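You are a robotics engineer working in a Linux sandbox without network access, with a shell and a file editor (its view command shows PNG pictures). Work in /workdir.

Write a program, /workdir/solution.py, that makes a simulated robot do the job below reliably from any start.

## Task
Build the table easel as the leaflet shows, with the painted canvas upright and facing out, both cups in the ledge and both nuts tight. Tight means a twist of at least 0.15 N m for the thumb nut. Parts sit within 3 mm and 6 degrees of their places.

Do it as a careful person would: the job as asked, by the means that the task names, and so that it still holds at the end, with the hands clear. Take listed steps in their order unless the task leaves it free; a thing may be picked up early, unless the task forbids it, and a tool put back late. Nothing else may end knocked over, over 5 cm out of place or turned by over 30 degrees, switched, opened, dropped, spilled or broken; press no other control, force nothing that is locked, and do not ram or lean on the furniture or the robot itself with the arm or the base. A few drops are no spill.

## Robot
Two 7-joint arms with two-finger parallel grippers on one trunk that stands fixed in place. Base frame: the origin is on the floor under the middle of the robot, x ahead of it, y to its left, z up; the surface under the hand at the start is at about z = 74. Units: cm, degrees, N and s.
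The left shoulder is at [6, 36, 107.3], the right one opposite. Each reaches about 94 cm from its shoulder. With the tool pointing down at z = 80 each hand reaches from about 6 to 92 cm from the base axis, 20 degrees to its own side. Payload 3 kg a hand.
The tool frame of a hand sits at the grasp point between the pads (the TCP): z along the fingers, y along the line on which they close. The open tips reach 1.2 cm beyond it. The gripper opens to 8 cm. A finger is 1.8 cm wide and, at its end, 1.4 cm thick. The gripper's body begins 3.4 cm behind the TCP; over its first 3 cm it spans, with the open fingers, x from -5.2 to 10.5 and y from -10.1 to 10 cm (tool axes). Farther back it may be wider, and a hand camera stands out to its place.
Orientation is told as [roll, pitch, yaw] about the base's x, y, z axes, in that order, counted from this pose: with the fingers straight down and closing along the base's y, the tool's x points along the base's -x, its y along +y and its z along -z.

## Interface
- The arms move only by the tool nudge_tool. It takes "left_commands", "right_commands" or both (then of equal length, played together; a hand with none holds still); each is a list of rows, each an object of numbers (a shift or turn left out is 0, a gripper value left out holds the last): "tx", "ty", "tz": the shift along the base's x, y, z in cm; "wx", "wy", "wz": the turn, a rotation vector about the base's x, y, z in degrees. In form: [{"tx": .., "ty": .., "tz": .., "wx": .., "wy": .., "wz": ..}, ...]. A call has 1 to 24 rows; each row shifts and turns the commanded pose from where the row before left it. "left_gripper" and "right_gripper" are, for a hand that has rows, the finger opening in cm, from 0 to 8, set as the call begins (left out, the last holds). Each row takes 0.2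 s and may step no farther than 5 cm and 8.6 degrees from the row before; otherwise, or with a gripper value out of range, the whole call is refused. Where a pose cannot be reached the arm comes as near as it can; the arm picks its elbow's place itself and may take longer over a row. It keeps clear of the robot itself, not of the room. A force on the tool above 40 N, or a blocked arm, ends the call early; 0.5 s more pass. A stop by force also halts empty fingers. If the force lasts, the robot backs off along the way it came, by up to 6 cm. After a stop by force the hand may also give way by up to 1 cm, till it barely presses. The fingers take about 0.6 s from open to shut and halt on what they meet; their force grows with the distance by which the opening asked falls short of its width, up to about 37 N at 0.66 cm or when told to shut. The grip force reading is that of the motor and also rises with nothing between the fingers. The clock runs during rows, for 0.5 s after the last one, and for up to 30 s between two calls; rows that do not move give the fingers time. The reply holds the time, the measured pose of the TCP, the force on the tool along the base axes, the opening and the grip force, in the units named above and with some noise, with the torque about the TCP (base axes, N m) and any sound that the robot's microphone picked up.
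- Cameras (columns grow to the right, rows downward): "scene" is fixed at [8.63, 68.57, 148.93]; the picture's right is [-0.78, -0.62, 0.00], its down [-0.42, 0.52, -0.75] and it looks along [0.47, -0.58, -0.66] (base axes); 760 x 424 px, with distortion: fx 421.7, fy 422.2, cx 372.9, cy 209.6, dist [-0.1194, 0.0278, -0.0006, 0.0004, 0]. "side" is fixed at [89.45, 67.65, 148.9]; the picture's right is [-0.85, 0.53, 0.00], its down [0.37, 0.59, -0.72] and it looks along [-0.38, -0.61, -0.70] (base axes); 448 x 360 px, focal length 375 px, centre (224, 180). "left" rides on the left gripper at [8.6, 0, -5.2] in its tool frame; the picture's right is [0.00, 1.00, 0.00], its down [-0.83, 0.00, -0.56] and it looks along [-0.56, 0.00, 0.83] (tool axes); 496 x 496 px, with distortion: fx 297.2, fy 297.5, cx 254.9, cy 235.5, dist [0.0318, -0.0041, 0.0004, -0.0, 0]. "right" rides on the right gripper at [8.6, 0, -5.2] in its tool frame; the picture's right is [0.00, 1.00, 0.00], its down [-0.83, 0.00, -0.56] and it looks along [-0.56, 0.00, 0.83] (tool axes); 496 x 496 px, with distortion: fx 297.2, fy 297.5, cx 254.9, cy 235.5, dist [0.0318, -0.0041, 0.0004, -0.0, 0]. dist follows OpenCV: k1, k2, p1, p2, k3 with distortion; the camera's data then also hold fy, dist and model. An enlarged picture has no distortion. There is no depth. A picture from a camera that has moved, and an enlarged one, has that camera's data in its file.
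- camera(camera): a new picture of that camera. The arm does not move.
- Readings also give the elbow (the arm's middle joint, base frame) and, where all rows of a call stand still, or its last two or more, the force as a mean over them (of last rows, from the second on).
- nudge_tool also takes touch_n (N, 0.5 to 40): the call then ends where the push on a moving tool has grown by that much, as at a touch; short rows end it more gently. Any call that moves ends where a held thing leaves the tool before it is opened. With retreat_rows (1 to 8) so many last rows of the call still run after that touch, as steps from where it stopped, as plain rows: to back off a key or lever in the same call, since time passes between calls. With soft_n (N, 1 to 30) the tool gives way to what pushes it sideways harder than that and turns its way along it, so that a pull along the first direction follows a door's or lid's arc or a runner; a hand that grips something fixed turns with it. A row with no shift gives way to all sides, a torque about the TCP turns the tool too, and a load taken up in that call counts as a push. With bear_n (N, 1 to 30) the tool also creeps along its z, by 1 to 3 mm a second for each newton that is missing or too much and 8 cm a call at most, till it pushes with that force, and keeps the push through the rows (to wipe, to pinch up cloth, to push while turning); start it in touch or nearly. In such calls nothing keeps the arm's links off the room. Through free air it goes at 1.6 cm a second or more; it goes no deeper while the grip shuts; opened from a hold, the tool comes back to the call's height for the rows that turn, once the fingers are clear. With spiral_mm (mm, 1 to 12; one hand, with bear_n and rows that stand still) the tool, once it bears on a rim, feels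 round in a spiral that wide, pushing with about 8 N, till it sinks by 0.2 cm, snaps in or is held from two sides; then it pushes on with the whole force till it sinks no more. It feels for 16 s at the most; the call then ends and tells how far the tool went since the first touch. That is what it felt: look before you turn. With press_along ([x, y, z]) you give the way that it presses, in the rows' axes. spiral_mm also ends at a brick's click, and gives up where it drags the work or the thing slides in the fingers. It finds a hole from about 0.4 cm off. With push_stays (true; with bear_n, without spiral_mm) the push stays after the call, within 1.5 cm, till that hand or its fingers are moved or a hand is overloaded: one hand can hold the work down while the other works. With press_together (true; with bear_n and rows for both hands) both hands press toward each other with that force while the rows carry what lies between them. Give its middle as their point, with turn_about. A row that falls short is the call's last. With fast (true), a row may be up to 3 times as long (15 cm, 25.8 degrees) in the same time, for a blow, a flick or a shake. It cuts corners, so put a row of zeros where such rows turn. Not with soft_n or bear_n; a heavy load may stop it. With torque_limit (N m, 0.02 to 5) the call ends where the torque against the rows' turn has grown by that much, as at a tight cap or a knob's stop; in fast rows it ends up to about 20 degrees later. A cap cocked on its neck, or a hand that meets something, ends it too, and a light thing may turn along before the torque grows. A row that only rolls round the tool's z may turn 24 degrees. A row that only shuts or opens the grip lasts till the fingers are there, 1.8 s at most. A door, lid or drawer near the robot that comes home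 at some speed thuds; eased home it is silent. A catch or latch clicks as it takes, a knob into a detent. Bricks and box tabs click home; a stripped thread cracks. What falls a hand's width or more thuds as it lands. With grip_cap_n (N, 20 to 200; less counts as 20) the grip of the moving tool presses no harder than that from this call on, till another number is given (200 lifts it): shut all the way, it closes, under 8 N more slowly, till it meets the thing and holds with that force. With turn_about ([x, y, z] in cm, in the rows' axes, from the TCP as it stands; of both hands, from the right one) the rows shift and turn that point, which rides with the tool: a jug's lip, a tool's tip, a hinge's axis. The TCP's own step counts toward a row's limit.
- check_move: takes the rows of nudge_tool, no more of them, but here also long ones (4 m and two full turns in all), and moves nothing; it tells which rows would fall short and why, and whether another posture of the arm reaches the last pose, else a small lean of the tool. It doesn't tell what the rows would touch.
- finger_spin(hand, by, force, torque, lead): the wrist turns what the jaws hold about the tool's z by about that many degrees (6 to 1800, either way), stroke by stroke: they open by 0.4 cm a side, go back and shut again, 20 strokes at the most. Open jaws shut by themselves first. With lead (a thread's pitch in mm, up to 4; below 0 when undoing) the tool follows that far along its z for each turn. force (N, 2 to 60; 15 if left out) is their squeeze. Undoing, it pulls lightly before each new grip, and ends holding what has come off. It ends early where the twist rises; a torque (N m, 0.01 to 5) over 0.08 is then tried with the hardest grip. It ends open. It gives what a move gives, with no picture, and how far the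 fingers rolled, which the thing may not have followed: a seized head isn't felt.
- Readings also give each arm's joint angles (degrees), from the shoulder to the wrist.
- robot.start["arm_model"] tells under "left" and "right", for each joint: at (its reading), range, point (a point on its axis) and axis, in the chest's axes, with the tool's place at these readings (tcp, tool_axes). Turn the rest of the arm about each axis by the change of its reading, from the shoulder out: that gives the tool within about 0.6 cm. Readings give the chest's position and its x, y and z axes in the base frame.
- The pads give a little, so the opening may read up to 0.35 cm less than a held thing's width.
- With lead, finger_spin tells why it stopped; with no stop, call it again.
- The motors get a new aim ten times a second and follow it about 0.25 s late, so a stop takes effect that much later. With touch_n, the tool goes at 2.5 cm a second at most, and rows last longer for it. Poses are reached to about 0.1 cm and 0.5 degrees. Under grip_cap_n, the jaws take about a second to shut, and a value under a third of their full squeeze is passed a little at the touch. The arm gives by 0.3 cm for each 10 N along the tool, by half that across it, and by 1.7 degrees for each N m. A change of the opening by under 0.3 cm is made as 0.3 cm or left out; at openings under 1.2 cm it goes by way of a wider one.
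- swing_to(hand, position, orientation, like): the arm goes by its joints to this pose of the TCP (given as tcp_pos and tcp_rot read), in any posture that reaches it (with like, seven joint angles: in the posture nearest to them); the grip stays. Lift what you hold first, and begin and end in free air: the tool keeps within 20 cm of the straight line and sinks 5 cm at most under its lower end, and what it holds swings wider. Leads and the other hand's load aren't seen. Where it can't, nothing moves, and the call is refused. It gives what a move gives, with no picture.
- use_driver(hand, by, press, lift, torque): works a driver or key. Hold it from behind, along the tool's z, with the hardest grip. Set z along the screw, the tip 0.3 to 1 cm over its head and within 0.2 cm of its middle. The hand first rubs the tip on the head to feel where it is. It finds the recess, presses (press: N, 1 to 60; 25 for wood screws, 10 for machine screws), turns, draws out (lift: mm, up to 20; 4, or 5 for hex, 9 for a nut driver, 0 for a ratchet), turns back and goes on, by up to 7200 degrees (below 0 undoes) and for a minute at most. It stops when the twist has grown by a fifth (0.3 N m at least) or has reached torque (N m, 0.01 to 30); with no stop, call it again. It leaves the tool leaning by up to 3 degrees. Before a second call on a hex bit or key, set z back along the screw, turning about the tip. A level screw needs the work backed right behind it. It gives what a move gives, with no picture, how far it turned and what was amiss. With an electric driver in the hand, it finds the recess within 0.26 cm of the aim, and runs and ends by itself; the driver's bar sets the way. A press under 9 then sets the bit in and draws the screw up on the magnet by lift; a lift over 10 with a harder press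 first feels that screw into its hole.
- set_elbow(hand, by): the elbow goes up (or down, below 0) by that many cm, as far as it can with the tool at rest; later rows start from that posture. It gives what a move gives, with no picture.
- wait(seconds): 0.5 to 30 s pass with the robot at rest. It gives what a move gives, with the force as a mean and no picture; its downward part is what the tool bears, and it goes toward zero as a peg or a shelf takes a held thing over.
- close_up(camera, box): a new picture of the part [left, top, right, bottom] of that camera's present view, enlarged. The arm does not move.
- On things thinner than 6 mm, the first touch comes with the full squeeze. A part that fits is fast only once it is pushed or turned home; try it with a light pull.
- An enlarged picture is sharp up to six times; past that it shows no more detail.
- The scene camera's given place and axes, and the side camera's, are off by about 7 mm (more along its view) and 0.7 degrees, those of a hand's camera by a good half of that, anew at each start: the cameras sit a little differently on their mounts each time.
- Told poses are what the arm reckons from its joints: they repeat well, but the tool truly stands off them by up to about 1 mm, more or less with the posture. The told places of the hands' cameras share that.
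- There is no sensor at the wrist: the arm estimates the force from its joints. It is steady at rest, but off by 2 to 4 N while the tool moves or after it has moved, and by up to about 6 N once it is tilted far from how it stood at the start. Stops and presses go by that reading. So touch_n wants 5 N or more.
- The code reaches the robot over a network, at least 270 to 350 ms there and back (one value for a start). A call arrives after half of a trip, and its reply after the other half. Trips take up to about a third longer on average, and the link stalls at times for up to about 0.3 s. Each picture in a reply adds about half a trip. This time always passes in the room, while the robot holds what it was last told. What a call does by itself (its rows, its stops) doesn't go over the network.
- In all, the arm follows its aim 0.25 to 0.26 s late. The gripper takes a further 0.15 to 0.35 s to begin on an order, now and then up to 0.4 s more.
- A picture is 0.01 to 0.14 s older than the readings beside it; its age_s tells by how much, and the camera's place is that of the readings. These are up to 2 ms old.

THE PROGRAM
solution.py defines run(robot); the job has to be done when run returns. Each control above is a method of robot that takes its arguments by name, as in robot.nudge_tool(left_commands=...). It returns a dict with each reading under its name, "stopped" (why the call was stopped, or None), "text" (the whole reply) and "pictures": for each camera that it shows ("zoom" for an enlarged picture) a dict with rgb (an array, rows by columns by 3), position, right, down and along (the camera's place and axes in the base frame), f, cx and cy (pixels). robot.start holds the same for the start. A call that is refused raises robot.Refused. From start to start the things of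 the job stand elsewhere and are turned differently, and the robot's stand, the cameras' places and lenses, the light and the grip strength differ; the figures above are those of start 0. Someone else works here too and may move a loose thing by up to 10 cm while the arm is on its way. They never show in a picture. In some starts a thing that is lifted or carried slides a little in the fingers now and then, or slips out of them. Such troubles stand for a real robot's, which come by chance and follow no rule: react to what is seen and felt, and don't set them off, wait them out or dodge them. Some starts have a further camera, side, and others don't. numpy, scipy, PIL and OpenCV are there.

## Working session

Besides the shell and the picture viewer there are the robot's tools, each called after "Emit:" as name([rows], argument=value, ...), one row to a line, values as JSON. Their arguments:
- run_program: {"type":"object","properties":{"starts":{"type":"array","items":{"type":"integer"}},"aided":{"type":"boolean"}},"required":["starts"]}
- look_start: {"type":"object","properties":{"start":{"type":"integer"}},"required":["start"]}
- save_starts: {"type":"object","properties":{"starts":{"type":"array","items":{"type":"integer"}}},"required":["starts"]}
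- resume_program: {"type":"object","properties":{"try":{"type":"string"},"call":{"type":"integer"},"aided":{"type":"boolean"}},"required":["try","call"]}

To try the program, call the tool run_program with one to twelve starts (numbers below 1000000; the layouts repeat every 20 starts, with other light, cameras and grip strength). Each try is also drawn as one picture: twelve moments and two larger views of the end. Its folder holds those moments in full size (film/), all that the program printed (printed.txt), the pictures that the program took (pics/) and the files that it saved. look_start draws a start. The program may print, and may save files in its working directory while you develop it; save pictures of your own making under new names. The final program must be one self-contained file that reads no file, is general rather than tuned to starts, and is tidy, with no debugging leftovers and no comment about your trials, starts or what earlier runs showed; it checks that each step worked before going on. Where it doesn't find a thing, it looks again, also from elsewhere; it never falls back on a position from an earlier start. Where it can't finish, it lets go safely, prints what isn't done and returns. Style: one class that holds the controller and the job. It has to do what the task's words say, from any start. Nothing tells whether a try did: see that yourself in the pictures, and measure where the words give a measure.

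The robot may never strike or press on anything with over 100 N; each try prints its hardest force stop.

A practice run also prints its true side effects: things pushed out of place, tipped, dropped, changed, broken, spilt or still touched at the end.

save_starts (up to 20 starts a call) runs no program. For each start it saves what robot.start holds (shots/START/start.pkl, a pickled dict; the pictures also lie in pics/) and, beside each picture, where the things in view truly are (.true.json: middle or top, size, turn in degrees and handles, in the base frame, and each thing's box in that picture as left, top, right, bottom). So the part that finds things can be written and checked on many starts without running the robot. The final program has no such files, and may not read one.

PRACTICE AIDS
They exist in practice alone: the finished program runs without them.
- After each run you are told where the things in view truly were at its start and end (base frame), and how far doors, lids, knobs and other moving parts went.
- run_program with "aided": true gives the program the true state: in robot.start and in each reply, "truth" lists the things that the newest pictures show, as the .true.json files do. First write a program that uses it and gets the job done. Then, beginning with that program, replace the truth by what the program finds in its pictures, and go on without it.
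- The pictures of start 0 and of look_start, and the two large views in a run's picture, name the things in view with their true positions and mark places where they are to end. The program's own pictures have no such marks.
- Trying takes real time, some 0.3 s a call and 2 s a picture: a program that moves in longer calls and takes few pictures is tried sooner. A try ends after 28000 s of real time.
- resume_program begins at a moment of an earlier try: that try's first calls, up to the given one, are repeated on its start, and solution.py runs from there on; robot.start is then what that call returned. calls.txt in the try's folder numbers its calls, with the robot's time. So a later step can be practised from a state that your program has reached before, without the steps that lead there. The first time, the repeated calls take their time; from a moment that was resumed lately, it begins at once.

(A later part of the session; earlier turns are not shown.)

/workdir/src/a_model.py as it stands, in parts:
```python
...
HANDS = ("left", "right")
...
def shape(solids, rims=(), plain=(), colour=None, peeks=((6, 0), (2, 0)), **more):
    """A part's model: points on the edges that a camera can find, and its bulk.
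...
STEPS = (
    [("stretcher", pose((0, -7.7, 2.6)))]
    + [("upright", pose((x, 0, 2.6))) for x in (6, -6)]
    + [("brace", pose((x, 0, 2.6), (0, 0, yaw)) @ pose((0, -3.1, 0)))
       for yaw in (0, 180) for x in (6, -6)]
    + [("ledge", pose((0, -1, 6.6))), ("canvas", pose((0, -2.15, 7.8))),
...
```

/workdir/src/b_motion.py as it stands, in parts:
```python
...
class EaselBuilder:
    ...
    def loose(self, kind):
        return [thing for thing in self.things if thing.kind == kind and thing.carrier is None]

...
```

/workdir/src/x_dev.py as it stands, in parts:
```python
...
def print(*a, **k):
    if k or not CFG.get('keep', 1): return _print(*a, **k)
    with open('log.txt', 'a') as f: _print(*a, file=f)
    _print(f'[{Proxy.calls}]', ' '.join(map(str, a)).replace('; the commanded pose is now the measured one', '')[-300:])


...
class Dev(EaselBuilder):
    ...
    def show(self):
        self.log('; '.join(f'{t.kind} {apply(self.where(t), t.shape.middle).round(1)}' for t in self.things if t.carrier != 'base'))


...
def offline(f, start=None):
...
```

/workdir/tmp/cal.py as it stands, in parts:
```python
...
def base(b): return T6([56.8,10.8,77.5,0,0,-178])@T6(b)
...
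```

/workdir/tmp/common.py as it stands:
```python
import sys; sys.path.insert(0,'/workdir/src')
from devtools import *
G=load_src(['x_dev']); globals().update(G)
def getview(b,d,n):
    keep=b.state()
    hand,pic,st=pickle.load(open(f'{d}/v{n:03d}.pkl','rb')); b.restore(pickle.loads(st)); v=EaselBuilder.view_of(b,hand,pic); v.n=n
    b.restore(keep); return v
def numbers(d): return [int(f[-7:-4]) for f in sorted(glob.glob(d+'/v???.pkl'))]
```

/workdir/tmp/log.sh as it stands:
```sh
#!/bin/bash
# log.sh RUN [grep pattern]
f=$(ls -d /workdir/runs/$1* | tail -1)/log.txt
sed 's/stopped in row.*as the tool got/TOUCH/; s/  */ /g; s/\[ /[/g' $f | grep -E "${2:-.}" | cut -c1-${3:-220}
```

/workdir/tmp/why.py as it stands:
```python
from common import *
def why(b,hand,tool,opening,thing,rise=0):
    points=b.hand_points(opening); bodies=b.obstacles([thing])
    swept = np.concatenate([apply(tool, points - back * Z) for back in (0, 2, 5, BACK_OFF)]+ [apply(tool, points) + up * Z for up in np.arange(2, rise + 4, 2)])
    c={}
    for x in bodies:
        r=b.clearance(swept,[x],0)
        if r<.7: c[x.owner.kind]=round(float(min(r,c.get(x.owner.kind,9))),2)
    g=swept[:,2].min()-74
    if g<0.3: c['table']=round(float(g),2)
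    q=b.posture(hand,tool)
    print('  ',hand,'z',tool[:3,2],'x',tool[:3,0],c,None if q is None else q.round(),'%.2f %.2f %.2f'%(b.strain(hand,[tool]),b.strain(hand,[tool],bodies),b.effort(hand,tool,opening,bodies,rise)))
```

Emit:
run_program(starts=[101,102,103,104,105,106])

```text
start 101: the program ran to its end; ended at 1941 s after 910 calls; force stops 0; side effects: none; picture: runs/031_start101/film.png
truly, at the start (base frame, cm): easel base middle [73.2, 7.4, 76.1], turned -101.0 degrees; front stretcher middle [56.9, 29.0, 75.8], turned -90.0 degrees; upright middle [47.2, 32.5, 75.8], turned -170.0 degrees; corner brace middle [48.4, -7.0, 75.6], turned -115.0 degrees; corner brace middle [48.4, -14.7, 75.6], turned -115.0 degrees; upright middle [52.2, 32.5, 75.8], turned -170.0 degrees; corner brace middle [48.4, -22.4, 75.6], turned -115.0 degrees; corner brace middle [48.4, -30.1, 75.6], turned -115.0 degrees; canvas ledge middle [67.9, 34.5, 75.8], turned -80.0 degrees; painted canvas middle [70.7, -15.0, 82.4], turned -90.0 degrees; clamp rail middle [62.5, -14.5, 75.8], turned -90.0 degrees; dipper cup middle [59.8, -32.5, 76.6], turned 70.0 degrees; dipper cup middle [42.3, -0.8, 75.7], turned -15.0 degrees; thumb nut middle [59.3, -3.3, 75.5], turned -85.0 degrees; thumb nut middle [54.1, -3.0, 75.5], turned 63.0 degrees; long grey parts board middle [59.2, 7.0, 75.0], turned -90.0 degrees
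truly, at the end (base frame, cm): easel base middle [54.6, 9.9, 76.2], turned -90.0 degrees; front stretcher middle [46.9, 9.9, 77.8], turned 90.0 degrees; upright middle [54.5, 15.9, 88.0], turned -94.0 degrees; corner brace middle [57.7, 15.9, 79.0], turned -90.0 degrees; corner brace middle [57.8, 4.0, 79.0], turned -90.0 degrees; upright middle [54.6, 3.9, 88.0], turned -94.0 degrees; corner brace middle [51.4, 3.9, 79.0], turned 90.0 degrees; corner brace middle [51.4, 15.9, 79.0], turned 90.0 degrees; canvas ledge middle [53.6, 9.9, 82.4], turned -90.0 degrees; painted canvas middle [52.4, 9.8, 90.2], turned -89.0 degrees; clamp rail middle [53.4, 10.0, 98.0], turned -89.0 degrees; dipper cup middle [53.7, -1.1, 84.0], turned 29.0 degrees; dipper cup middle [53.5, 20.8, 84.0], turned -170.0 degrees; thumb nut middle [54.5, 15.9, 99.5], turned 41.0 degrees; thumb nut middle [54.6, 3.9, 99.5], turned 10.0 degrees; folded white t-shirt middle [53.7, -52.0, 77.1], turned -89.0 degrees
[506] Trouble: the left hand was stopped (stopped in row 5 (left hand): the held thing left the tool).
[769] Trouble: the fingers met something on their way round the cup.
[807] Trouble: the right hand did not arrive (stopped in row 3 (right hand): the held thing left the tool).
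[910] FINISHED

start 102: the program ran to its end; ended at 1118 s after 563 calls; force stops 0; side effects: none; picture: runs/031_start102/film.png
truly, at the start (base frame, cm): easel base middle [64.9, 17.0, 76.2], turned -90.0 degrees; front stretcher middle [60.6, 39.0, 75.8], turned -90.0 degrees; upright middle [50.9, 42.5, 75.8], turned -144.0 degrees; corner brace middle [52.2, 3.0, 75.6], turned -110.0 degrees; corner brace middle [52.2, -4.7, 75.6], turned -110.0 degrees; upright middle [55.9, 42.5, 75.8], turned -144.0 degrees; corner brace middle [52.2, -12.4, 75.6], turned -110.0 degrees; corner brace middle [52.2, -20.1, 75.6], turned -110.0 degrees; canvas ledge middle [71.3, 44.6, 75.8], turned 113.0 degrees; painted canvas middle [74.4, -5.0, 82.4], turned -90.0 degrees; clamp rail middle [66.2, -4.5, 75.8], turned -90.0 degrees; dipper cup middle [48.1, 21.6, 76.6], turned 78.0 degrees; dipper cup middle [69.0, -18.5, 76.6], turned 59.0 degrees; thumb nut middle [59.1, 3.5, 75.5], turned 90.0 degrees; thumb nut middle [59.1, -2.5, 75.5], turned 90.0 degrees; folded white t-shirt middle [58.7, -41.9, 77.1], turned -89.0 degrees
truly, at the end (base frame, cm): easel base middle [58.4, 20.1, 76.2], turned -90.0 degrees; front stretcher middle [50.8, 20.1, 77.8], turned 90.0 degrees; upright middle [58.5, 26.1, 88.0], turned -90.0 degrees; corner brace middle [61.6, 14.0, 79.0], turned -90.0 degrees; corner brace middle [55.2, 26.1, 79.0], turned 90.0 degrees; upright middle [58.4, 14.1, 88.0], turned -90.0 degrees; corner brace middle [51.1, -8.1, 75.6], turned -109.0 degrees; corner brace middle [55.3, 14.1, 79.0], turned 90.0 degrees; canvas ledge middle [71.3, 44.6, 75.8], turned 113.0 degrees; painted canvas middle [74.4, -5.0, 82.4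], turned -90.0 degrees; clamp rail middle [66.2, -4.5, 75.8], turned -90.0 degrees; dipper cup middle [60.8, -19.1, 76.6], turned 79.0 degrees; dipper cup middle [69.0, -18.5, 76.6], turned 59.0 degrees; thumb nut middle [56.9, -13.0, 75.5], turned 87.0 degrees; thumb nut middle [59.1, -2.5, 75.5], turned 90.0 degrees; long grey parts board middle [62.9, 17.0, 75.0], turned -90.0 degrees
[252] Trouble: the left hand did not arrive (stopped in row 4 (left hand): the held thing left the tool).
[339] Trouble: the brace is not where it was expected.
[473] Trouble: no brace was found.
[518] Trouble: a part can't be moved to where it is needed.
[541] Trouble: a part can't be moved to where it is needed.
[563] Trouble: a part can't be moved to where it is needed.
[563] .py", line 1649, in persist
    self.free_hands()
    ~~~~~~~~~~~~~~~^^
  File "solution.py", line 1748, in free_hands
    if self.troubles > CFG.get('tries', 99): raise SystemError('dev: enough')
                                             ^^^^^^^^^^^^^^^^^^^^^^^^^^^^^^^^
SystemError: dev: enough

start 103: the program ran to its end; ended at 2281 s after 990 calls; force stops 0; side effects: none; picture: runs/031_start103/film.png
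truly, at the start (base frame, cm): easel base middle [57.8, 8.9, 76.1], turned -92.0 degrees; front stretcher middle [45.1, 29.7, 75.8], turned -91.0 degrees; upright middle [35.4, 33.5, 75.8], turned -165.0 degrees; corner brace middle [35.7, -6.1, 75.6], turned -114.0 degrees; corner brace middle [35.5, -13.8, 75.6], turned -114.0 degrees; upright middle [40.4, 33.4, 75.8], turned -165.0 degrees; corner brace middle [35.3, -21.5, 75.6], turned -114.0 degrees; corner brace middle [35.1, -29.2, 75.6], turned -114.0 degrees; canvas ledge middle [53.9, 33.0, 75.8], turned -91.0 degrees; painted canvas middle [57.7, -14.6, 82.4], turned -91.0 degrees; clamp rail middle [49.6, -13.9, 75.8], turned -91.0 degrees; dipper cup middle [35.3, 1.1, 76.6], turned -85.0 degrees; dipper cup middle [40.7, -37.5, 75.5], turned -4.0 degrees; thumb nut middle [41.8, -3.8, 75.5], turned -147.0 degrees; thumb nut middle [41.9, -14.5, 75.5], turned -78.0 degrees; long grey parts board middle [46.8, 7.7, 75.0], turned -91.0 degrees
truly, at the end (base frame, cm): easel base middle [51.2, 10.4, 76.2], turned -91.0 degrees; front stretcher middle [43.5, 10.7, 77.8], turned 89.0 degrees; upright middle [51.1, 4.4, 88.0], turned -95.0 degrees; corner brace middle [54.6, 16.3, 79.0], turned -92.0 degrees; corner brace middle [54.2, 4.4, 79.0], turned -91.0 degrees; upright middle [51.4, 16.4, 88.0], turned 175.0 degrees; corner brace middle [48.2, 16.5, 79.0], turned 88.0 degrees; corner brace middle [47.9, 4.5, 79.0], turned 89.0 degrees; canvas ledge middle [50.2, 10.5, 82.4], turned -92.0 degrees; painted canvas middle [49.1, 10.5, 90.2], turned -91.0 degrees; clamp rail middle [50.0, 10.5, 98.0], turned -92.0 degrees; dipper cup middle [49.9, -0.5, 84.0], turned -59.0 degrees; dipper cup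 middle [50.5, 21.4, 84.0], turned -2.0 degrees; thumb nut middle [51.3, 16.4, 99.5], turned 163.0 degrees; thumb nut middle [51.0, 4.5, 99.5], turned -139.0 degrees; folded white t-shirt middle [43.7, -52.0, 77.1], turned -89.0 degrees
[737] Trouble: the cup is not in its seat.
[839] Trouble: no cup was found.
[902] Trouble: no cup was found.
[990] FINISHED

start 104: the program ran to its end; ended at 1583 s after 731 calls; force stops 0; side effects: none; picture: runs/031_start104/film.png
truly, at the start (base frame, cm): easel base middle [62.9, 17.9, 76.2], turned 97.0 degrees; front stretcher middle [53.9, 36.6, 75.8], turned -90.0 degrees; upright middle [44.2, 40.2, 75.8], turned -163.0 degrees; corner brace middle [45.4, 0.6, 75.6], turned -112.0 degrees; corner brace middle [45.4, -7.1, 75.6], turned -112.0 degrees; upright middle [49.2, 40.2, 75.8], turned -163.0 degrees; corner brace middle [45.4, -14.8, 75.6], turned -112.0 degrees; corner brace middle [45.4, -22.5, 75.6], turned -112.0 degrees; canvas ledge middle [71.0, 42.7, 75.8], turned 28.0 degrees; painted canvas middle [67.7, -7.4, 82.4], turned -90.0 degrees; clamp rail middle [59.5, -6.9, 75.8], turned -90.0 degrees; dipper cup middle [56.3, -25.3, 76.6], turned -121.0 degrees; dipper cup middle [43.5, 9.7, 76.6], turned -46.0 degrees; thumb nut middle [54.5, 4.1, 75.5], turned -86.0 degrees; thumb nut middle [50.7, -5.5, 75.5], turned -155.0 degrees; long grey parts board middle [56.2, 14.6, 75.0], turned -90.0 degrees
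truly, at the end (base frame, cm): easel base middle [52.0, 17.7, 76.2], turned -90.0 degrees; front stretcher middle [44.3, 17.8, 77.8], turned 89.0 degrees; upright middle [52.1, 23.7, 88.0], turned -180.0 degrees; corner brace middle [55.1, 11.7, 79.0], turned -91.0 degrees; corner brace middle [45.4, -7.1, 75.6], turned -111.0 degrees; upright middle [51.9, 11.7, 88.0], turned 179.0 degrees; corner brace middle [48.9, 23.7, 79.0], turned 90.0 degrees; corner brace middle [48.8, 11.7, 79.0], turned 90.0 degrees; canvas ledge middle [71.0, 42.7, 75.8], turned 28.0 degrees; painted canvas middle [67.7, -7.4, 82.4], turned -90.0 degrees; clamp rail middle [59.5, -6.9, 75.8], turned -90.0 degrees; dipper cup middle [56.3, -25.3, 76.6], turned -121.0 degrees; dipper cup middle [52.2, -11.4, 76.6], turned -47.0 degrees; thumb nut middle [64.1, -21.5, 75.5], turned -86.0 degrees; thumb nut middle [52.0, -5.5, 75.5], turned -167.0 degrees; long grey parts board middle [56.2, 14.6, 75.0], turned -90.0 degrees
[223] Trouble: the upright is not where it was expected.
[258] Trouble: the left hand was stopped (stopped in row 5 (left hand): the held thing left the tool).
[332] Trouble: the brace is not where it was expected.
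[593] Trouble: there is no way to take the brace.
[631] Trouble: the left hand was stopped (stopped in row 5 (left hand): the held thing left the tool).
[731] Trouble: there is no way to take the brace.
[731] .py", line 1649, in persist
    self.free_hands()
    ~~~~~~~~~~~~~~~^^
  File "solution.py", line 1748, in free_hands
    if self.troubles > CFG.get('tries', 99): raise SystemError('dev: enough')
                                             ^^^^^^^^^^^^^^^^^^^^^^^^^^^^^^^^
SystemError: dev: enough

start 105: the program ran to its end; ended at 572 s after 314 calls; force stops 0; side effects: none; picture: runs/031_start105/film.png
truly, at the start (base frame, cm): easel base middle [44.7, 21.7, 76.2], turned -88.0 degrees; front stretcher middle [39.7, 43.6, 75.8], turned -88.0 degrees; upright middle [29.9, 46.8, 75.8], turned -165.0 degrees; corner brace middle [32.3, 7.3, 75.6], turned -110.0 degrees; corner brace middle [32.6, -0.4, 75.6], turned -110.0 degrees; upright middle [34.9, 46.9, 75.8], turned -165.0 degrees; corner brace middle [32.8, -8.1, 75.6], turned -110.0 degrees; corner brace middle [33.1, -15.8, 75.6], turned -110.0 degrees; canvas ledge middle [57.0, 51.0, 75.8], turned 56.0 degrees; painted canvas middle [54.8, 0.0, 82.4], turned -88.0 degrees; clamp rail middle [46.6, 0.2, 75.8], turned -88.0 degrees; dipper cup middle [53.3, -10.9, 76.6], turned -77.0 degrees; dipper cup middle [41.3, -14.9, 76.6], turned 35.0 degrees; thumb nut middle [39.3, 8.0, 75.5], turned 92.0 degrees; thumb nut middle [40.4, -0.9, 75.5], turned -112.0 degrees; long grey parts board middle [42.7, 21.6, 75.0], turned -88.0 degrees
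truly, at the end (base frame, cm): easel base middle [46.9, 24.7, 76.2], turned -89.0 degrees; front stretcher middle [39.2, 24.5, 77.8], turned 92.0 degrees; upright middle [29.9, 46.8, 75.8], turned -172.0 degrees; corner brace middle [32.3, 7.3, 75.6], turned -112.0 degrees; corner brace middle [32.6, -0.4, 75.6], turned -112.0 degrees; upright middle [47.1, 18.7, 88.0], turned -178.0 degrees; corner brace middle [32.8, -8.1, 75.6], turned -112.0 degrees; corner brace middle [33.1, -15.8, 75.6], turned -112.0 degrees; canvas ledge middle [57.0, 51.0, 75.8], turned 56.0 degrees; painted canvas middle [54.8, 0.0, 82.4], turned -88.0 degrees; clamp rail middle [46.6, 0.3, 75.8], turned -88.0 degrees; dipper cup middle [53.3, -10.8, 76.6], turned -77.0 degrees; dipper cup middle [41.3, -14.9, 76.6], turned 35.0 degrees; thumb nut middle [38.9, 5.3, 75.5], turned 89.0 degrees; thumb nut middle [40.4, -0.9, 75.5], turned -112.0 degrees; leaflet middle [76.8, 12.1, 87.3], turned -101.0 degrees
[191] Trouble: a part can't be moved to where it is needed.
[218] Trouble: a part can't be moved to where it is needed.
[242] Trouble: a part can't be moved to where it is needed.
[266] Trouble: a part can't be moved to where it is needed.
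[290] Trouble: a part can't be moved to where it is needed.
[314] Trouble: a part can't be moved to where it is needed.
[314] .py", line 1649, in persist
    self.free_hands()
    ~~~~~~~~~~~~~~~^^
  File "solution.py", line 1748, in free_hands
    if self.troubles > CFG.get('tries', 99): raise SystemError('dev: enough')
                                             ^^^^^^^^^^^^^^^^^^^^^^^^^^^^^^^^
SystemError: dev: enough

start 106: the program ran to its end; ended at 1702 s after 760 calls; force stops 0; side effects: none; picture: runs/031_start106/film.png
truly, at the start (base frame, cm): easel base middle [55.4, 7.2, 76.2], turned 171.0 degrees; front stretcher middle [50.0, 28.6, 75.8], turned -95.0 degrees; upright middle [40.7, 33.0, 75.8], turned -155.0 degrees; corner brace middle [38.2, -6.5, 75.6], turned -115.0 degrees; corner brace middle [37.5, -14.2, 75.6], turned -115.0 degrees; upright middle [45.7, 32.5, 75.8], turned -155.0 degrees; corner brace middle [36.8, -21.8, 75.6], turned -115.0 degrees; corner brace middle [36.1, -29.5, 75.6], turned -115.0 degrees; canvas ledge middle [61.2, 34.3, 75.8], turned -106.0 degrees; painted canvas middle [59.7, -16.5, 82.4], turned -95.0 degrees; clamp rail middle [51.5, -15.3, 75.8], turned -95.0 degrees; dipper cup middle [36.9, 1.1, 76.6], turned -170.0 degrees; dipper cup middle [43.8, -23.8, 76.6], turned -159.0 degrees; thumb nut middle [43.3, -7.0, 75.5], turned 5.0 degrees; thumb nut middle [44.7, -12.6, 75.5], turned 85.0 degrees; long grey parts board middle [50.3, 6.4, 75.0], turned -95.0 degrees
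truly, at the end (base frame, cm): easel base middle [52.4, 9.1, 76.2], turned -96.0 degrees; front stretcher middle [44.8, 9.9, 77.8], turned 84.0 degrees; upright middle [51.8, 3.2, 88.0], turned -99.0 degrees; corner brace middle [56.2, 14.8, 79.0], turned -96.0 degrees; corner brace middle [55.0, 2.9, 79.0], turned -96.0 degrees; upright middle [53.0, 15.1, 88.0], turned -99.0 degrees; corner brace middle [49.8, 15.5, 79.0], turned 84.0 degrees; corner brace middle [48.6, 3.5, 79.0], turned 84.0 degrees; canvas ledge middle [51.4, 9.2, 82.4], turned -96.0 degrees; painted canvas middle [50.2, 9.4, 90.2], turned -96.0 degrees; clamp rail middle [51.2, 9.4, 98.0], turned -96.0 degrees; dipper cup middle [50.2, -1.7, 84.0], turned 166.0 degrees; dipper cup middle [52.5, 20.1, 84.0], turned -128.0 degrees; thumb nut middle [53.0, 15.1, 99.5], turned 126.0 degrees; thumb nut middle [51.8, 3.2, 99.5], turned 59.0 degrees; folded white t-shirt middle [43.7, -52.0, 77.1], turned -89.0 degrees
[760] FINISHED
```

```bash
cd /workdir; for s in 101 102 103 104 105 106; do echo "--- $s"; ls -l --time-style=+%H:%M runs/031_start$s/{start.pkl,log.txt} | awk '{printf "%s ",$6}'; echo; done; for s in 102 104; do echo "--- $s"; tmp/log.sh 031_start$s "take|Trouble|free|cannot|== [0-9]" 130 | sed -n '8,80p'; done
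```

```text
--- 101
04:19 03:55 
--- 102
04:08 03:55 
--- 103
04:22 03:55 
--- 104
04:15 03:55 
--- 105
04:01 03:55 
--- 106
04:17 03:55 
--- 102
[181] take upright left at [55.8 45. 76.5] z [0. 0.5 -0.87] x [0. 0.87 0.5 ]
[210] == 2 cpu 56
[210] take upright left at [50.9 45. 76.4] z [0. 0.34 -0.94] x [0. 0.94 0.34]
[239] == 3 cpu 59
[239] take brace left at [52.1 -11.5 76.3] z [-0. -0.21 -0.98] x [0.01 0.98 -0.21]
Trouble: the left hand did not arrive (stopped in row 4 (left hand): the held thing left the tool; the commanded pose is now the m
[252] free_hands
[279] take brace left at [52.1 -19.2 76.3] z [-0. -0.21 -0.98] x [0.01 0.98 -0.21]
[293] take brace right at [55.9 5. 108.9] z [-0.3 0.76 -0.58] x [0.93 0.11 -0.34]
[329] == 4 cpu 76
[333] take brace left at [51.5 -7.6 76.4] z [-0.02 -0.21 -0.98] x [0.11 0.97 -0.21]
Trouble: the brace is not where it was expected.
[339] free_hands
[369] take brace left at [52.1 -3.8 76.3] z [-0. -0.21 -0.98] x [0.01 0.98 -0.21]
[383] take brace right at [55.8 4.9 109. ] z [-0.29 0.77 -0.57] x [0.94 0.11 -0.33]
[423] == 5 cpu 87
[424] take brace right at [52.1 3.9 76.3] z [-0. -0.05 -1. ] x [0.01 1. -0.05]
[439] take brace left at [56.5 -3. 102.3] z [-0.26 -0.75 -0.6 ] x [-0.89 -0.07 0.46]
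[473] == 6 cpu 92
Trouble: no brace was found.
[473] free_hands
[500] take nut left at [58.8 -9.1 76.3] z [-0. 0. -1.] x [0.87 -0.48 -0. ]
Trouble: a part can't be moved to where it is needed.
[518] free_hands
Trouble: a part can't be moved to where it is needed.
[541] free_hands
Trouble: a part can't be moved to where it is needed.
[563] free_hands
 self.free_hands()
 File "solution.py", line 1748, in free_hands
--- 104
[187] take upright left at [49.2 42.6 76.5] z [0. 0.5 -0.87] x [0. 0.87 0.5 ]
[217] == 2 cpu 58
[217] take upright left at [44.2 42.6 76.5] z [0. 0.5 -0.87] x [0. 0.87 0.5 ]
Trouble: the upright is not where it was expected.
[223] free_hands
[249] take upright left at [52. 43. 76.5] z [-0.01 0.5 -0.87] x [-0.01 0.87 0.5 ]
Trouble: the left hand was stopped (stopped in row 5 (left hand): the held thing left the tool; the commanded pose is now the meas
[258] free_hands
[282] take upright left at [51.9 43.1 76.5] z [-0.01 0.5 -0.87] x [-0.01 0.87 0.5 ]
[312] == 3 cpu 71
[312] take brace left at [45.3 -21.9 76.4] z [0. -0.21 -0.98] x [-0. 0.98 -0.21]
[326] take brace right at [55.8 5. 109. ] z [-0.29 0.76 -0.58] x [0.94 0.11 -0.33]
Trouble: the brace is not where it was expected.
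[332] free_hands
[370] take brace left at [50.5 41.2 76.4] z [-0.07 -0.19 -0.98] x [0.35 0.92 -0.21]
[383] take brace right at [55.9 5. 108.9] z [-0.29 0.76 -0.58] x [0.94 0.1 -0.34]
[418] == 4 cpu 82
[422] take brace left at [45.3 -14.1 76.4] z [-0. -0.21 -0.98] x [0. 0.98 -0.21]
[436] take brace right at [55.8 5. 108.9] z [-0.3 0.76 -0.57] x [0.93 0.11 -0.34]
[471] == 5 cpu 87
[471] take brace right at [45.2 1.3 76.4] z [-0. -0.05 -1. ] x [0.01 1. -0.05]
[486] take brace left at [56.7 -3.2 102.7] z [-0.27 -0.73 -0.63] x [-0.9 -0.05 0.44]
[520] == 6 cpu 93
[521] take nut left at [50.5 -5.7 76.3] z [0. 0. -1.] x [-0.87 0.5 0. ]
[540] take nut left at [52. -5.5 76.3] z [-0. 0. -1.] x [-0.5 0.86 0. ]
[558] take nut left at [52.1 -5.6 76.3] z [-0. 0. -1.] x [0.5 0.87 0. ]
[576] take nut left at [52. -5.5 76.3] z [0. 0. -1.] x [-0.5 0.86 -0. ]
Trouble: there is no way to take the brace.
[593] free_hands
[621] take nut left at [52.1 -5.5 76.3] z [-0. 0. -1.] x [-0.51 0.86 0. ]
Trouble: the left hand was stopped (stopped in row 5 (left hand): the held thing left the tool; the commanded pose is now the meas
[631] free_hands
[659] take nut left at [51.5 -5.8 76.3] z [-0. 0. -1.] x [0.51 0.86 0. ]
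[678] take nut left at [52.1 -5.5 76.3] z [0. 0. -1.] x [0.51 0.86 0. ]
[696] take nut left at [52. -5.6 76.3] z [0. -0. -1.] x [0.51 0.86 -0. ]
[714] take nut left at [52. -5.6 76.3] z [-0. 0. -1.] x [-0.49 0.87 0. ]
Trouble: there is no way to take the brace.
[731] free_hands
 self.free_hands()
 File "solution.py", line 1748, in free_hands
```

```bash
cd /workdir && cat > tmp/q.py <<'E'
from why import *
for f in ('runs/031_start104/state_6.pkl',sorted(glob.glob('runs/031_start102/v*.pkl'))[-1]):
    b=offline(f); print(f); b.show()
    th=b.loose('brace')[0]; seat=STEPS[6][1]; print(th.place)
    for hand in HANDS:
        for h in th.shape.lifts:
            if (th.place@h.frame)[2,2]<-.5: why(b,hand,th.place@h.frame,h.width+1.6,th)
    print('seat')
    for hand in HANDS: why(b,hand,b.base.place@seat@th.shape.grasps[0].frame,2.4,th,1)
E
python3 tmp/q.py
```

```text
runs/031_start104/state_6.pkl
[[ 0.   -1.   -0.   45.2 ]
 [-0.    0.   -1.   -5.8 ]
 [ 1.    0.   -0.   75.57]
 [ 0.    0.    0.    1.  ]]
   left z [-0.   -0.21 -0.98] x [ 0.    0.98 -0.21] {'board': 0.14, 'nut': -0.2} [ 34.  35.  12. 124.   8.  13. -54.] 0.32 0.32 inf
   left z [-0.   -0.05 -1.  ] x [ 0.    1.   -0.05] {'board': 0.25, 'nut': -0.29} [ 45.  35.   2. 121.   2.  22. -45.] 0.13 0.13 inf
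   left z [-0.  0. -1.] x [-0. -1. -0.] {'board': 0.3, 'nut': -0.28} [  23.   39.   22.  118.  -30.   29. -203.] 0.97 0.97 inf
   left z [-0.  0. -1.] x [ 1. -0. -0.] {'board': 0.3} [  48.   36.    0.  118.   -0.   26. -132.] 0.07 0.07 0.24
   left z [-0.  0. -1.] x [-1.  0.  0.] {'board': 0.3} [ 48.  36.   0. 118.  -0.  26.  48.] 0.07 0.07 0.24
   right z [-0.   -0.21 -0.98] x [ 0.    0.98 -0.21] {'board': 0.14, 'nut': -0.2} [ 82.  37. -38. 130.  28.  31. 113.] 1.43 1.43 inf
   right z [-0.   -0.05 -1.  ] x [ 0.    1.   -0.05] {'board': 0.25, 'nut': -0.29} [ 62.  30. -21. 135.  23.  21. 112.] 1.37 1.37 inf
   right z [-0.  0. -1.] x [-0. -1. -0.] {'board': 0.3, 'nut': -0.28} [ 37.  27.   0. 137.   0.  16. -53.] 0.63 0.63 inf
   right z [-0.  0. -1.] x [ 1. -0. -0.] {'board': 0.3} [  36.   26.    0.  138.    0.   15. -143.] 0.71 0.71 0.96
   right z [-0.  0. -1.] x [-1.  0.  0.] {'board': 0.3} [ 36.  26.   0. 139.   0.  15.  37.] 0.71 0.71 0.96
seat
   left z [-0.56  0.01 -0.83] x [ 0.83 -0.01 -0.56] {'upright': 0.59} [   9.   36.    3.  107.    5.   70. -171.] 0.03 inf inf
   right z [-0.56  0.01 -0.83] x [ 0.83 -0.01 -0.56] {'upright': 0.59} None inf inf inf
runs/031_start102/v563.pkl
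[[ 0.   -1.   -0.01 50.95]
 [-0.    0.01 -1.   -6.62]
 [ 1.    0.   -0.   75.51]
 [ 0.    0.    0.    1.  ]]
   left z [-0.   -0.21 -0.98] x [ 0.01  0.98 -0.21] {'board': 0.12} [ 33.  40.  11. 114.   8.  19. -57.] 0.13 0.13 0.33
   left z [-0.   -0.05 -1.  ] x [ 0.01  1.   -0.05] {'board': 0.24} [ 42.  40.   2. 110.   2.  28. -49.] 0.02 0.02 0.17
   left z [-0.  0. -1.] x [-0.01 -1.   -0.  ] {'board': 0.28} [ 69.  45. -25. 107.  32.  35. 113.] 0.94 0.94 1.18
   left z [-0.  0. -1.] x [ 1.   -0.01 -0.  ] {'board': 0.28} [  45.   41.   -0.  108.   -0.   31. -136.] 0.00 0.00 0.13
   left z [-0.  0. -1.] x [-1.    0.01  0.  ] {'board': 0.28} [ 45.  41.  -0. 108.  -0.  31.  44.] 0.00 0.00 0.13
   right z [-0.   -0.21 -0.98] x [ 0.01  0.98 -0.21] {'board': 0.12} [ 71.  40. -34. 123.  23.  34. 113.] 1.16 1.16 1.45
   right z [-0.   -0.05 -1.  ] x [ 0.01  1.   -0.05] {'board': 0.24} [ 54.  33. -19. 127.  19.  25. 111.] 1.03 1.03 1.42
   right z [-0.  0. -1.] x [-0.01 -1.   -0.  ] {'board': 0.28} [ 33.  31.   0. 128.   0.  21. -57.] 0.30 0.30 0.51
   right z [-0.  0. -1.] x [ 1.   -0.01 -0.  ] {'board': 0.28} [  32.   30.    0.  130.    0.   20. -147.] 0.36 0.36 0.58
   right z [-0.  0. -1.] x [-1.    0.01  0.  ] {'board': 0.28} [ 32.  30.   0. 130.   0.  20.  33.] 0.36 0.36 0.58
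seat
   left z [-0.56  0.   -0.83] x [ 0.83 -0.   -0.56] {'upright': 0.59} [   7.   45.    2.   91.    3.   78. -173.] 0.02 inf inf
   right z [-0.56  0.   -0.83] x [ 0.83 -0.   -0.56] {'upright': 0.59} None inf inf inf
```

```bash
cd /workdir && echo '{"verbose":1,"tries":2,"last":-1}' > tmp/dev.json; for s in 101 103; do echo "--- $s"; tmp/log.sh 031_start$s "." 170 | sed -n '/== 12/,$p' | cut -c1-170 | head -42; done
```

```text
--- 101
[761] == 12 cpu 114
[761] take cup right at [60. -32.5 77.8] z [-0.7 0.24 -0.68] x [0.64 -0.22 -0.74]
[769] nudge_tool right {'touch_n': 8} -> TOUCH F [-0.6, -0.7, -1.8] at [60.89 -32.71 78.48] op 4.64
Trouble: the fingers met something on their way round the cup.
[769] free_hands
[794] fit base@None v788 sup [0.91 0.46 0.68] n=174 d [-0.07 0. 0.04] [0.1 -0.6 -0. ] sd [0.02 0.02 0.03]
[794] take cup right at [60.1 -32.7 77.8] z [-0.53 0.52 -0.67] x [0.49 -0.46 -0.74]
[800] fit cup@None v800 sup [0.79 0.23] n=94 d [0.01 -0. 0. ] [0. -0. -1.2] sd [0.01 0.01 0. ]
[807] nudge_tool right {} -> stopped in row 3 (right hand): the held thing left the tool; the commanded pose is now the measured one F [-1.0, -2.7, -2.0] at [58.75 -24.06
Trouble: the right hand did not arrive (stopped in row 3 (right hand): the held thing left the tool; the commanded pose is now the measured one).
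[807] free_hands
[830] fit cup@None v819 sup [0.67 0.49 0.66] n=231 d [-0.11 -0.03 0.01] [-0.3 0.5 0.1] sd [0.03 0.03 0.04]
[836] take cup right at [59.6 -29.9 77.7] z [-0.59 0.43 -0.68] x [0.55 -0.4 -0.74]
[847] fit cup@right v847 sup [0.5] n=45 d [0.51 -0.01 0.77] [-0.7 2.7 1. ] sd [0.01 0.01 0.02]
[852] fit base@None v852 sup [0.8 0. ] n=57 d [0.14 0.07 0.13] [-0.1 0.1 -0.2] sd [0.01 0.02 0.02]
[868] inspect cup [0.07 -0.02 -0.05] [0.9 -1.2 -0. ]
[868] == 13 cpu 133
[872] take cup left at [55.1 -11.1 77.7] z [0.41 0.29 -0.86] x [-0.71 -0.49 -0.5 ]
[890] fit base@None v890 sup [0.72 0. ] n=46 d [-0.09 -0.09 -0.07] [-0. 0. -0.2] sd [0.01 0.06 0.05]
[894] fit base@None v894 sup [0.72 0. 0.72 0. ] n=81 d [0.02 -0.02 0. ] [-0.1 0. 0. ] sd [0.03 0.05 0.04]
[897] fit base@None v896 sup [0.72 0. 0.73 0. 0.7 ] n=108 d [-0.01 -0.01 0.01] [-0. 0.1 0. ] sd [0.02 0.03 0.03]
[906] inspect cup [-0.18 -0.3 0.23] [0.6 2.4 0.1]
[906] == 14 cpu 140
[906] free_hands
FINISHED
--- 103
[691] == 12 cpu 112
[694] take cup left at [35.2 1.1 77.7] z [-0.02 0.5 -0.87] x [0.05 -0.86 -0.5 ]
[711] fit base@None v711 sup [0.72 0.25] n=47 d [-0.08 0. 0.02] [0.1 0. -0.2] sd [0.01 0.06 0.05]
[715] fit base@None v715 sup [0.72 0.25 0.71 1. ] n=96 d [-0.01 0.01 0.05] [0. 0.1 -0. ] sd [0.03 0.04 0.03]
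[718] fit base@None v717 sup [0.71 0.25 0.76 1. 0.75] n=136 d [-0. -0.01 0.01] [0. 0.2 -0. ] sd [0.02 0.02 0.02]
[731] fit base@None v731 sup [0.76 0.16] n=56 d [0.01 0.06 -0.04] [0.1 -0. 0. ] sd [0.01 0.02 0.02]
[731] fit base@None v731 sup [0.67 0.37] n=54 d [-0.04 -0.2 0.13] [-0.2 -0. -0.1] sd [0.01 0.01 0.02]
[731] fit cup@base v731 sup [0.39 0.12] n=55 d [0.1 -0.27 0.32] [-1.5 -1.8 0.1] sd [0.01 0.01 0.01]
[734] fit base@None v734 sup [0.76 0.15 0.03] n=57 d [0. 0.01 -0.01] [0.1 -0. 0. ] sd [0.04 0.03 0.04]
[734] fit base@None v734 sup [0.7 0.35 0.9 ] n=75 d [-0. -0.21 0.03] [-0. 0. -0.1] sd [0.03 0.03 0.03]
[734] fit cup@base v734 sup [0.68 0.5 0.39] n=170 d [0.16 -0.23 0.35] [0.2 -1.5 -0. ] sd [0.03 0.03 0.03]
[737] fit base@None v737 sup [0.72 0.4 0.9 0. ] n=74 d [-0.01 -0.03 0.02] [-0. -0. 0.] sd [0.03 0.03 0.03]
[737] fit base@None v737 sup [0.72 0.4 0.9 0. ] n=74 d [-0.01 -0.03 0.02] [-0. 0. 0.] sd [0.03 0.03 0.03]
[737] fit base@None v737 sup [0.69 1. 0.73 0. ] n=80 d [-0.13 -0.34 0.4 ] [-0.7 0.5 -0. ] sd [0.04 0.03 0.04]
[737] fit cup@base v737 sup [0.7 0.45 0.39 0.17] n=185 d [0.11 -0.21 0.33] [0.3 -1.4 -0.4] sd [0.02 0.02 0.03]
[737] inspect cup [0.22 -0.41 0.32] [0.3 -2.1 0.2] [0.46 -0.28 0.48] [1.7 -1.2 0.4] [0.24 -0.34 0.51] [0.8 -0.8 0.4] [0.21 -0.34 0.5 ] [0.8 -0.8 0.2]
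Trouble: the cup is not in its seat.
[737] free_hands
[761] fit cup@None v761 sup [0.37 0.43 0. ] n=73 d [-0.05 -0.1 0.03] [-0.5 0. 0.7] sd [0.03 0.04 0.05]
[802] take cup right at [49.7 -0.6 85.2] z [-0.36 0.65 -0.67] x [0.32 -0.59 -0.74]
[818] fit base@None v818 sup [0.79 0. ] n=57 d [0.1 0.21 0.12] [0.1 -0.1 0.3] sd [0.01 0.06 0.04]
[822] fit base@None v822 sup [0.79 0. 0.76 1. ] n=106 d [0.03 0.05 -0.01] [0.1 -0.2 0. ] sd [0.03 0.04 0.03]
[825] fit base@None v824 sup [0.8 0. 0.75 1. 0.72] n=136 d [0.01 0.02 -0.01] [-0. -0.1 -0. ] sd [0.03 0.03 0.02]
[834] fit cup@base v834 sup [0.2] n=15 d [0.07 -0.21 0.02] [-1.1 -2.7 0. ] sd [0.12 0.06 0.03]
[839] fit base@None v839 sup [0.78 0.09] n=61 d [0. 0.02 -0.01] [0. -0. -0.] sd [0.01 0.02 0.01]
[839] fit base@None v839 sup [0.78 0.19] n=63 d [0.01 0.11 -0.06] [0.1 -0. 0. ] sd [0.01 0.02 0.01]
[839] inspect cup [0.79 -0.13 0.5 ] [1. -2.9 -0.2] [-0.06 -0.1 0.09] [1.3 -0.6 -0.1]
[839] == 13 cpu 138
Trouble: no cup was found.
[839] free_hands
Trouble: no cup was found.
[902] free_hands
[935] take cup right at [40.6 -37.5 75.5] z [-0. -0.01 -1. ] x [-0.07 -1. 0.01]
[950] nudge_tool right {'touch_n': 5} -> TOUCH F [0.3, -0.2, 2.5] at [34.11 -12.09 76.58] op 2.86
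[954] take cup left at [34. -13.2 76.5] z [0.05 0.67 -0.74] x [0.05 0.74 0.67]
[971] fit base@None v971 sup [0.78 0. ] n=56 d [-0.13 -0.06 -0.01] [-0.1 0.1 -0.2] sd [0.01 0.02 0.02]
[975] fit base@None v975 sup [0.79 0. 0.68 1. ] n=92 d [-0.01 -0.01 -0.01] [-0.1 0. -0. ] sd [0.03 0.03 0.03]
[978] fit base@None v977 sup [0.79 0. 0.69 1. 0.77] n=124 d [-0.01 -0.01 -0. ] [-0. 0. -0.] sd [0.03 0.03 0.02]
[986] inspect cup [0.01 -0.02 0.01] [0.6 1.4 -0. ]
[986] == 14 cpu 167
[986] free_hands
FINISHED
```

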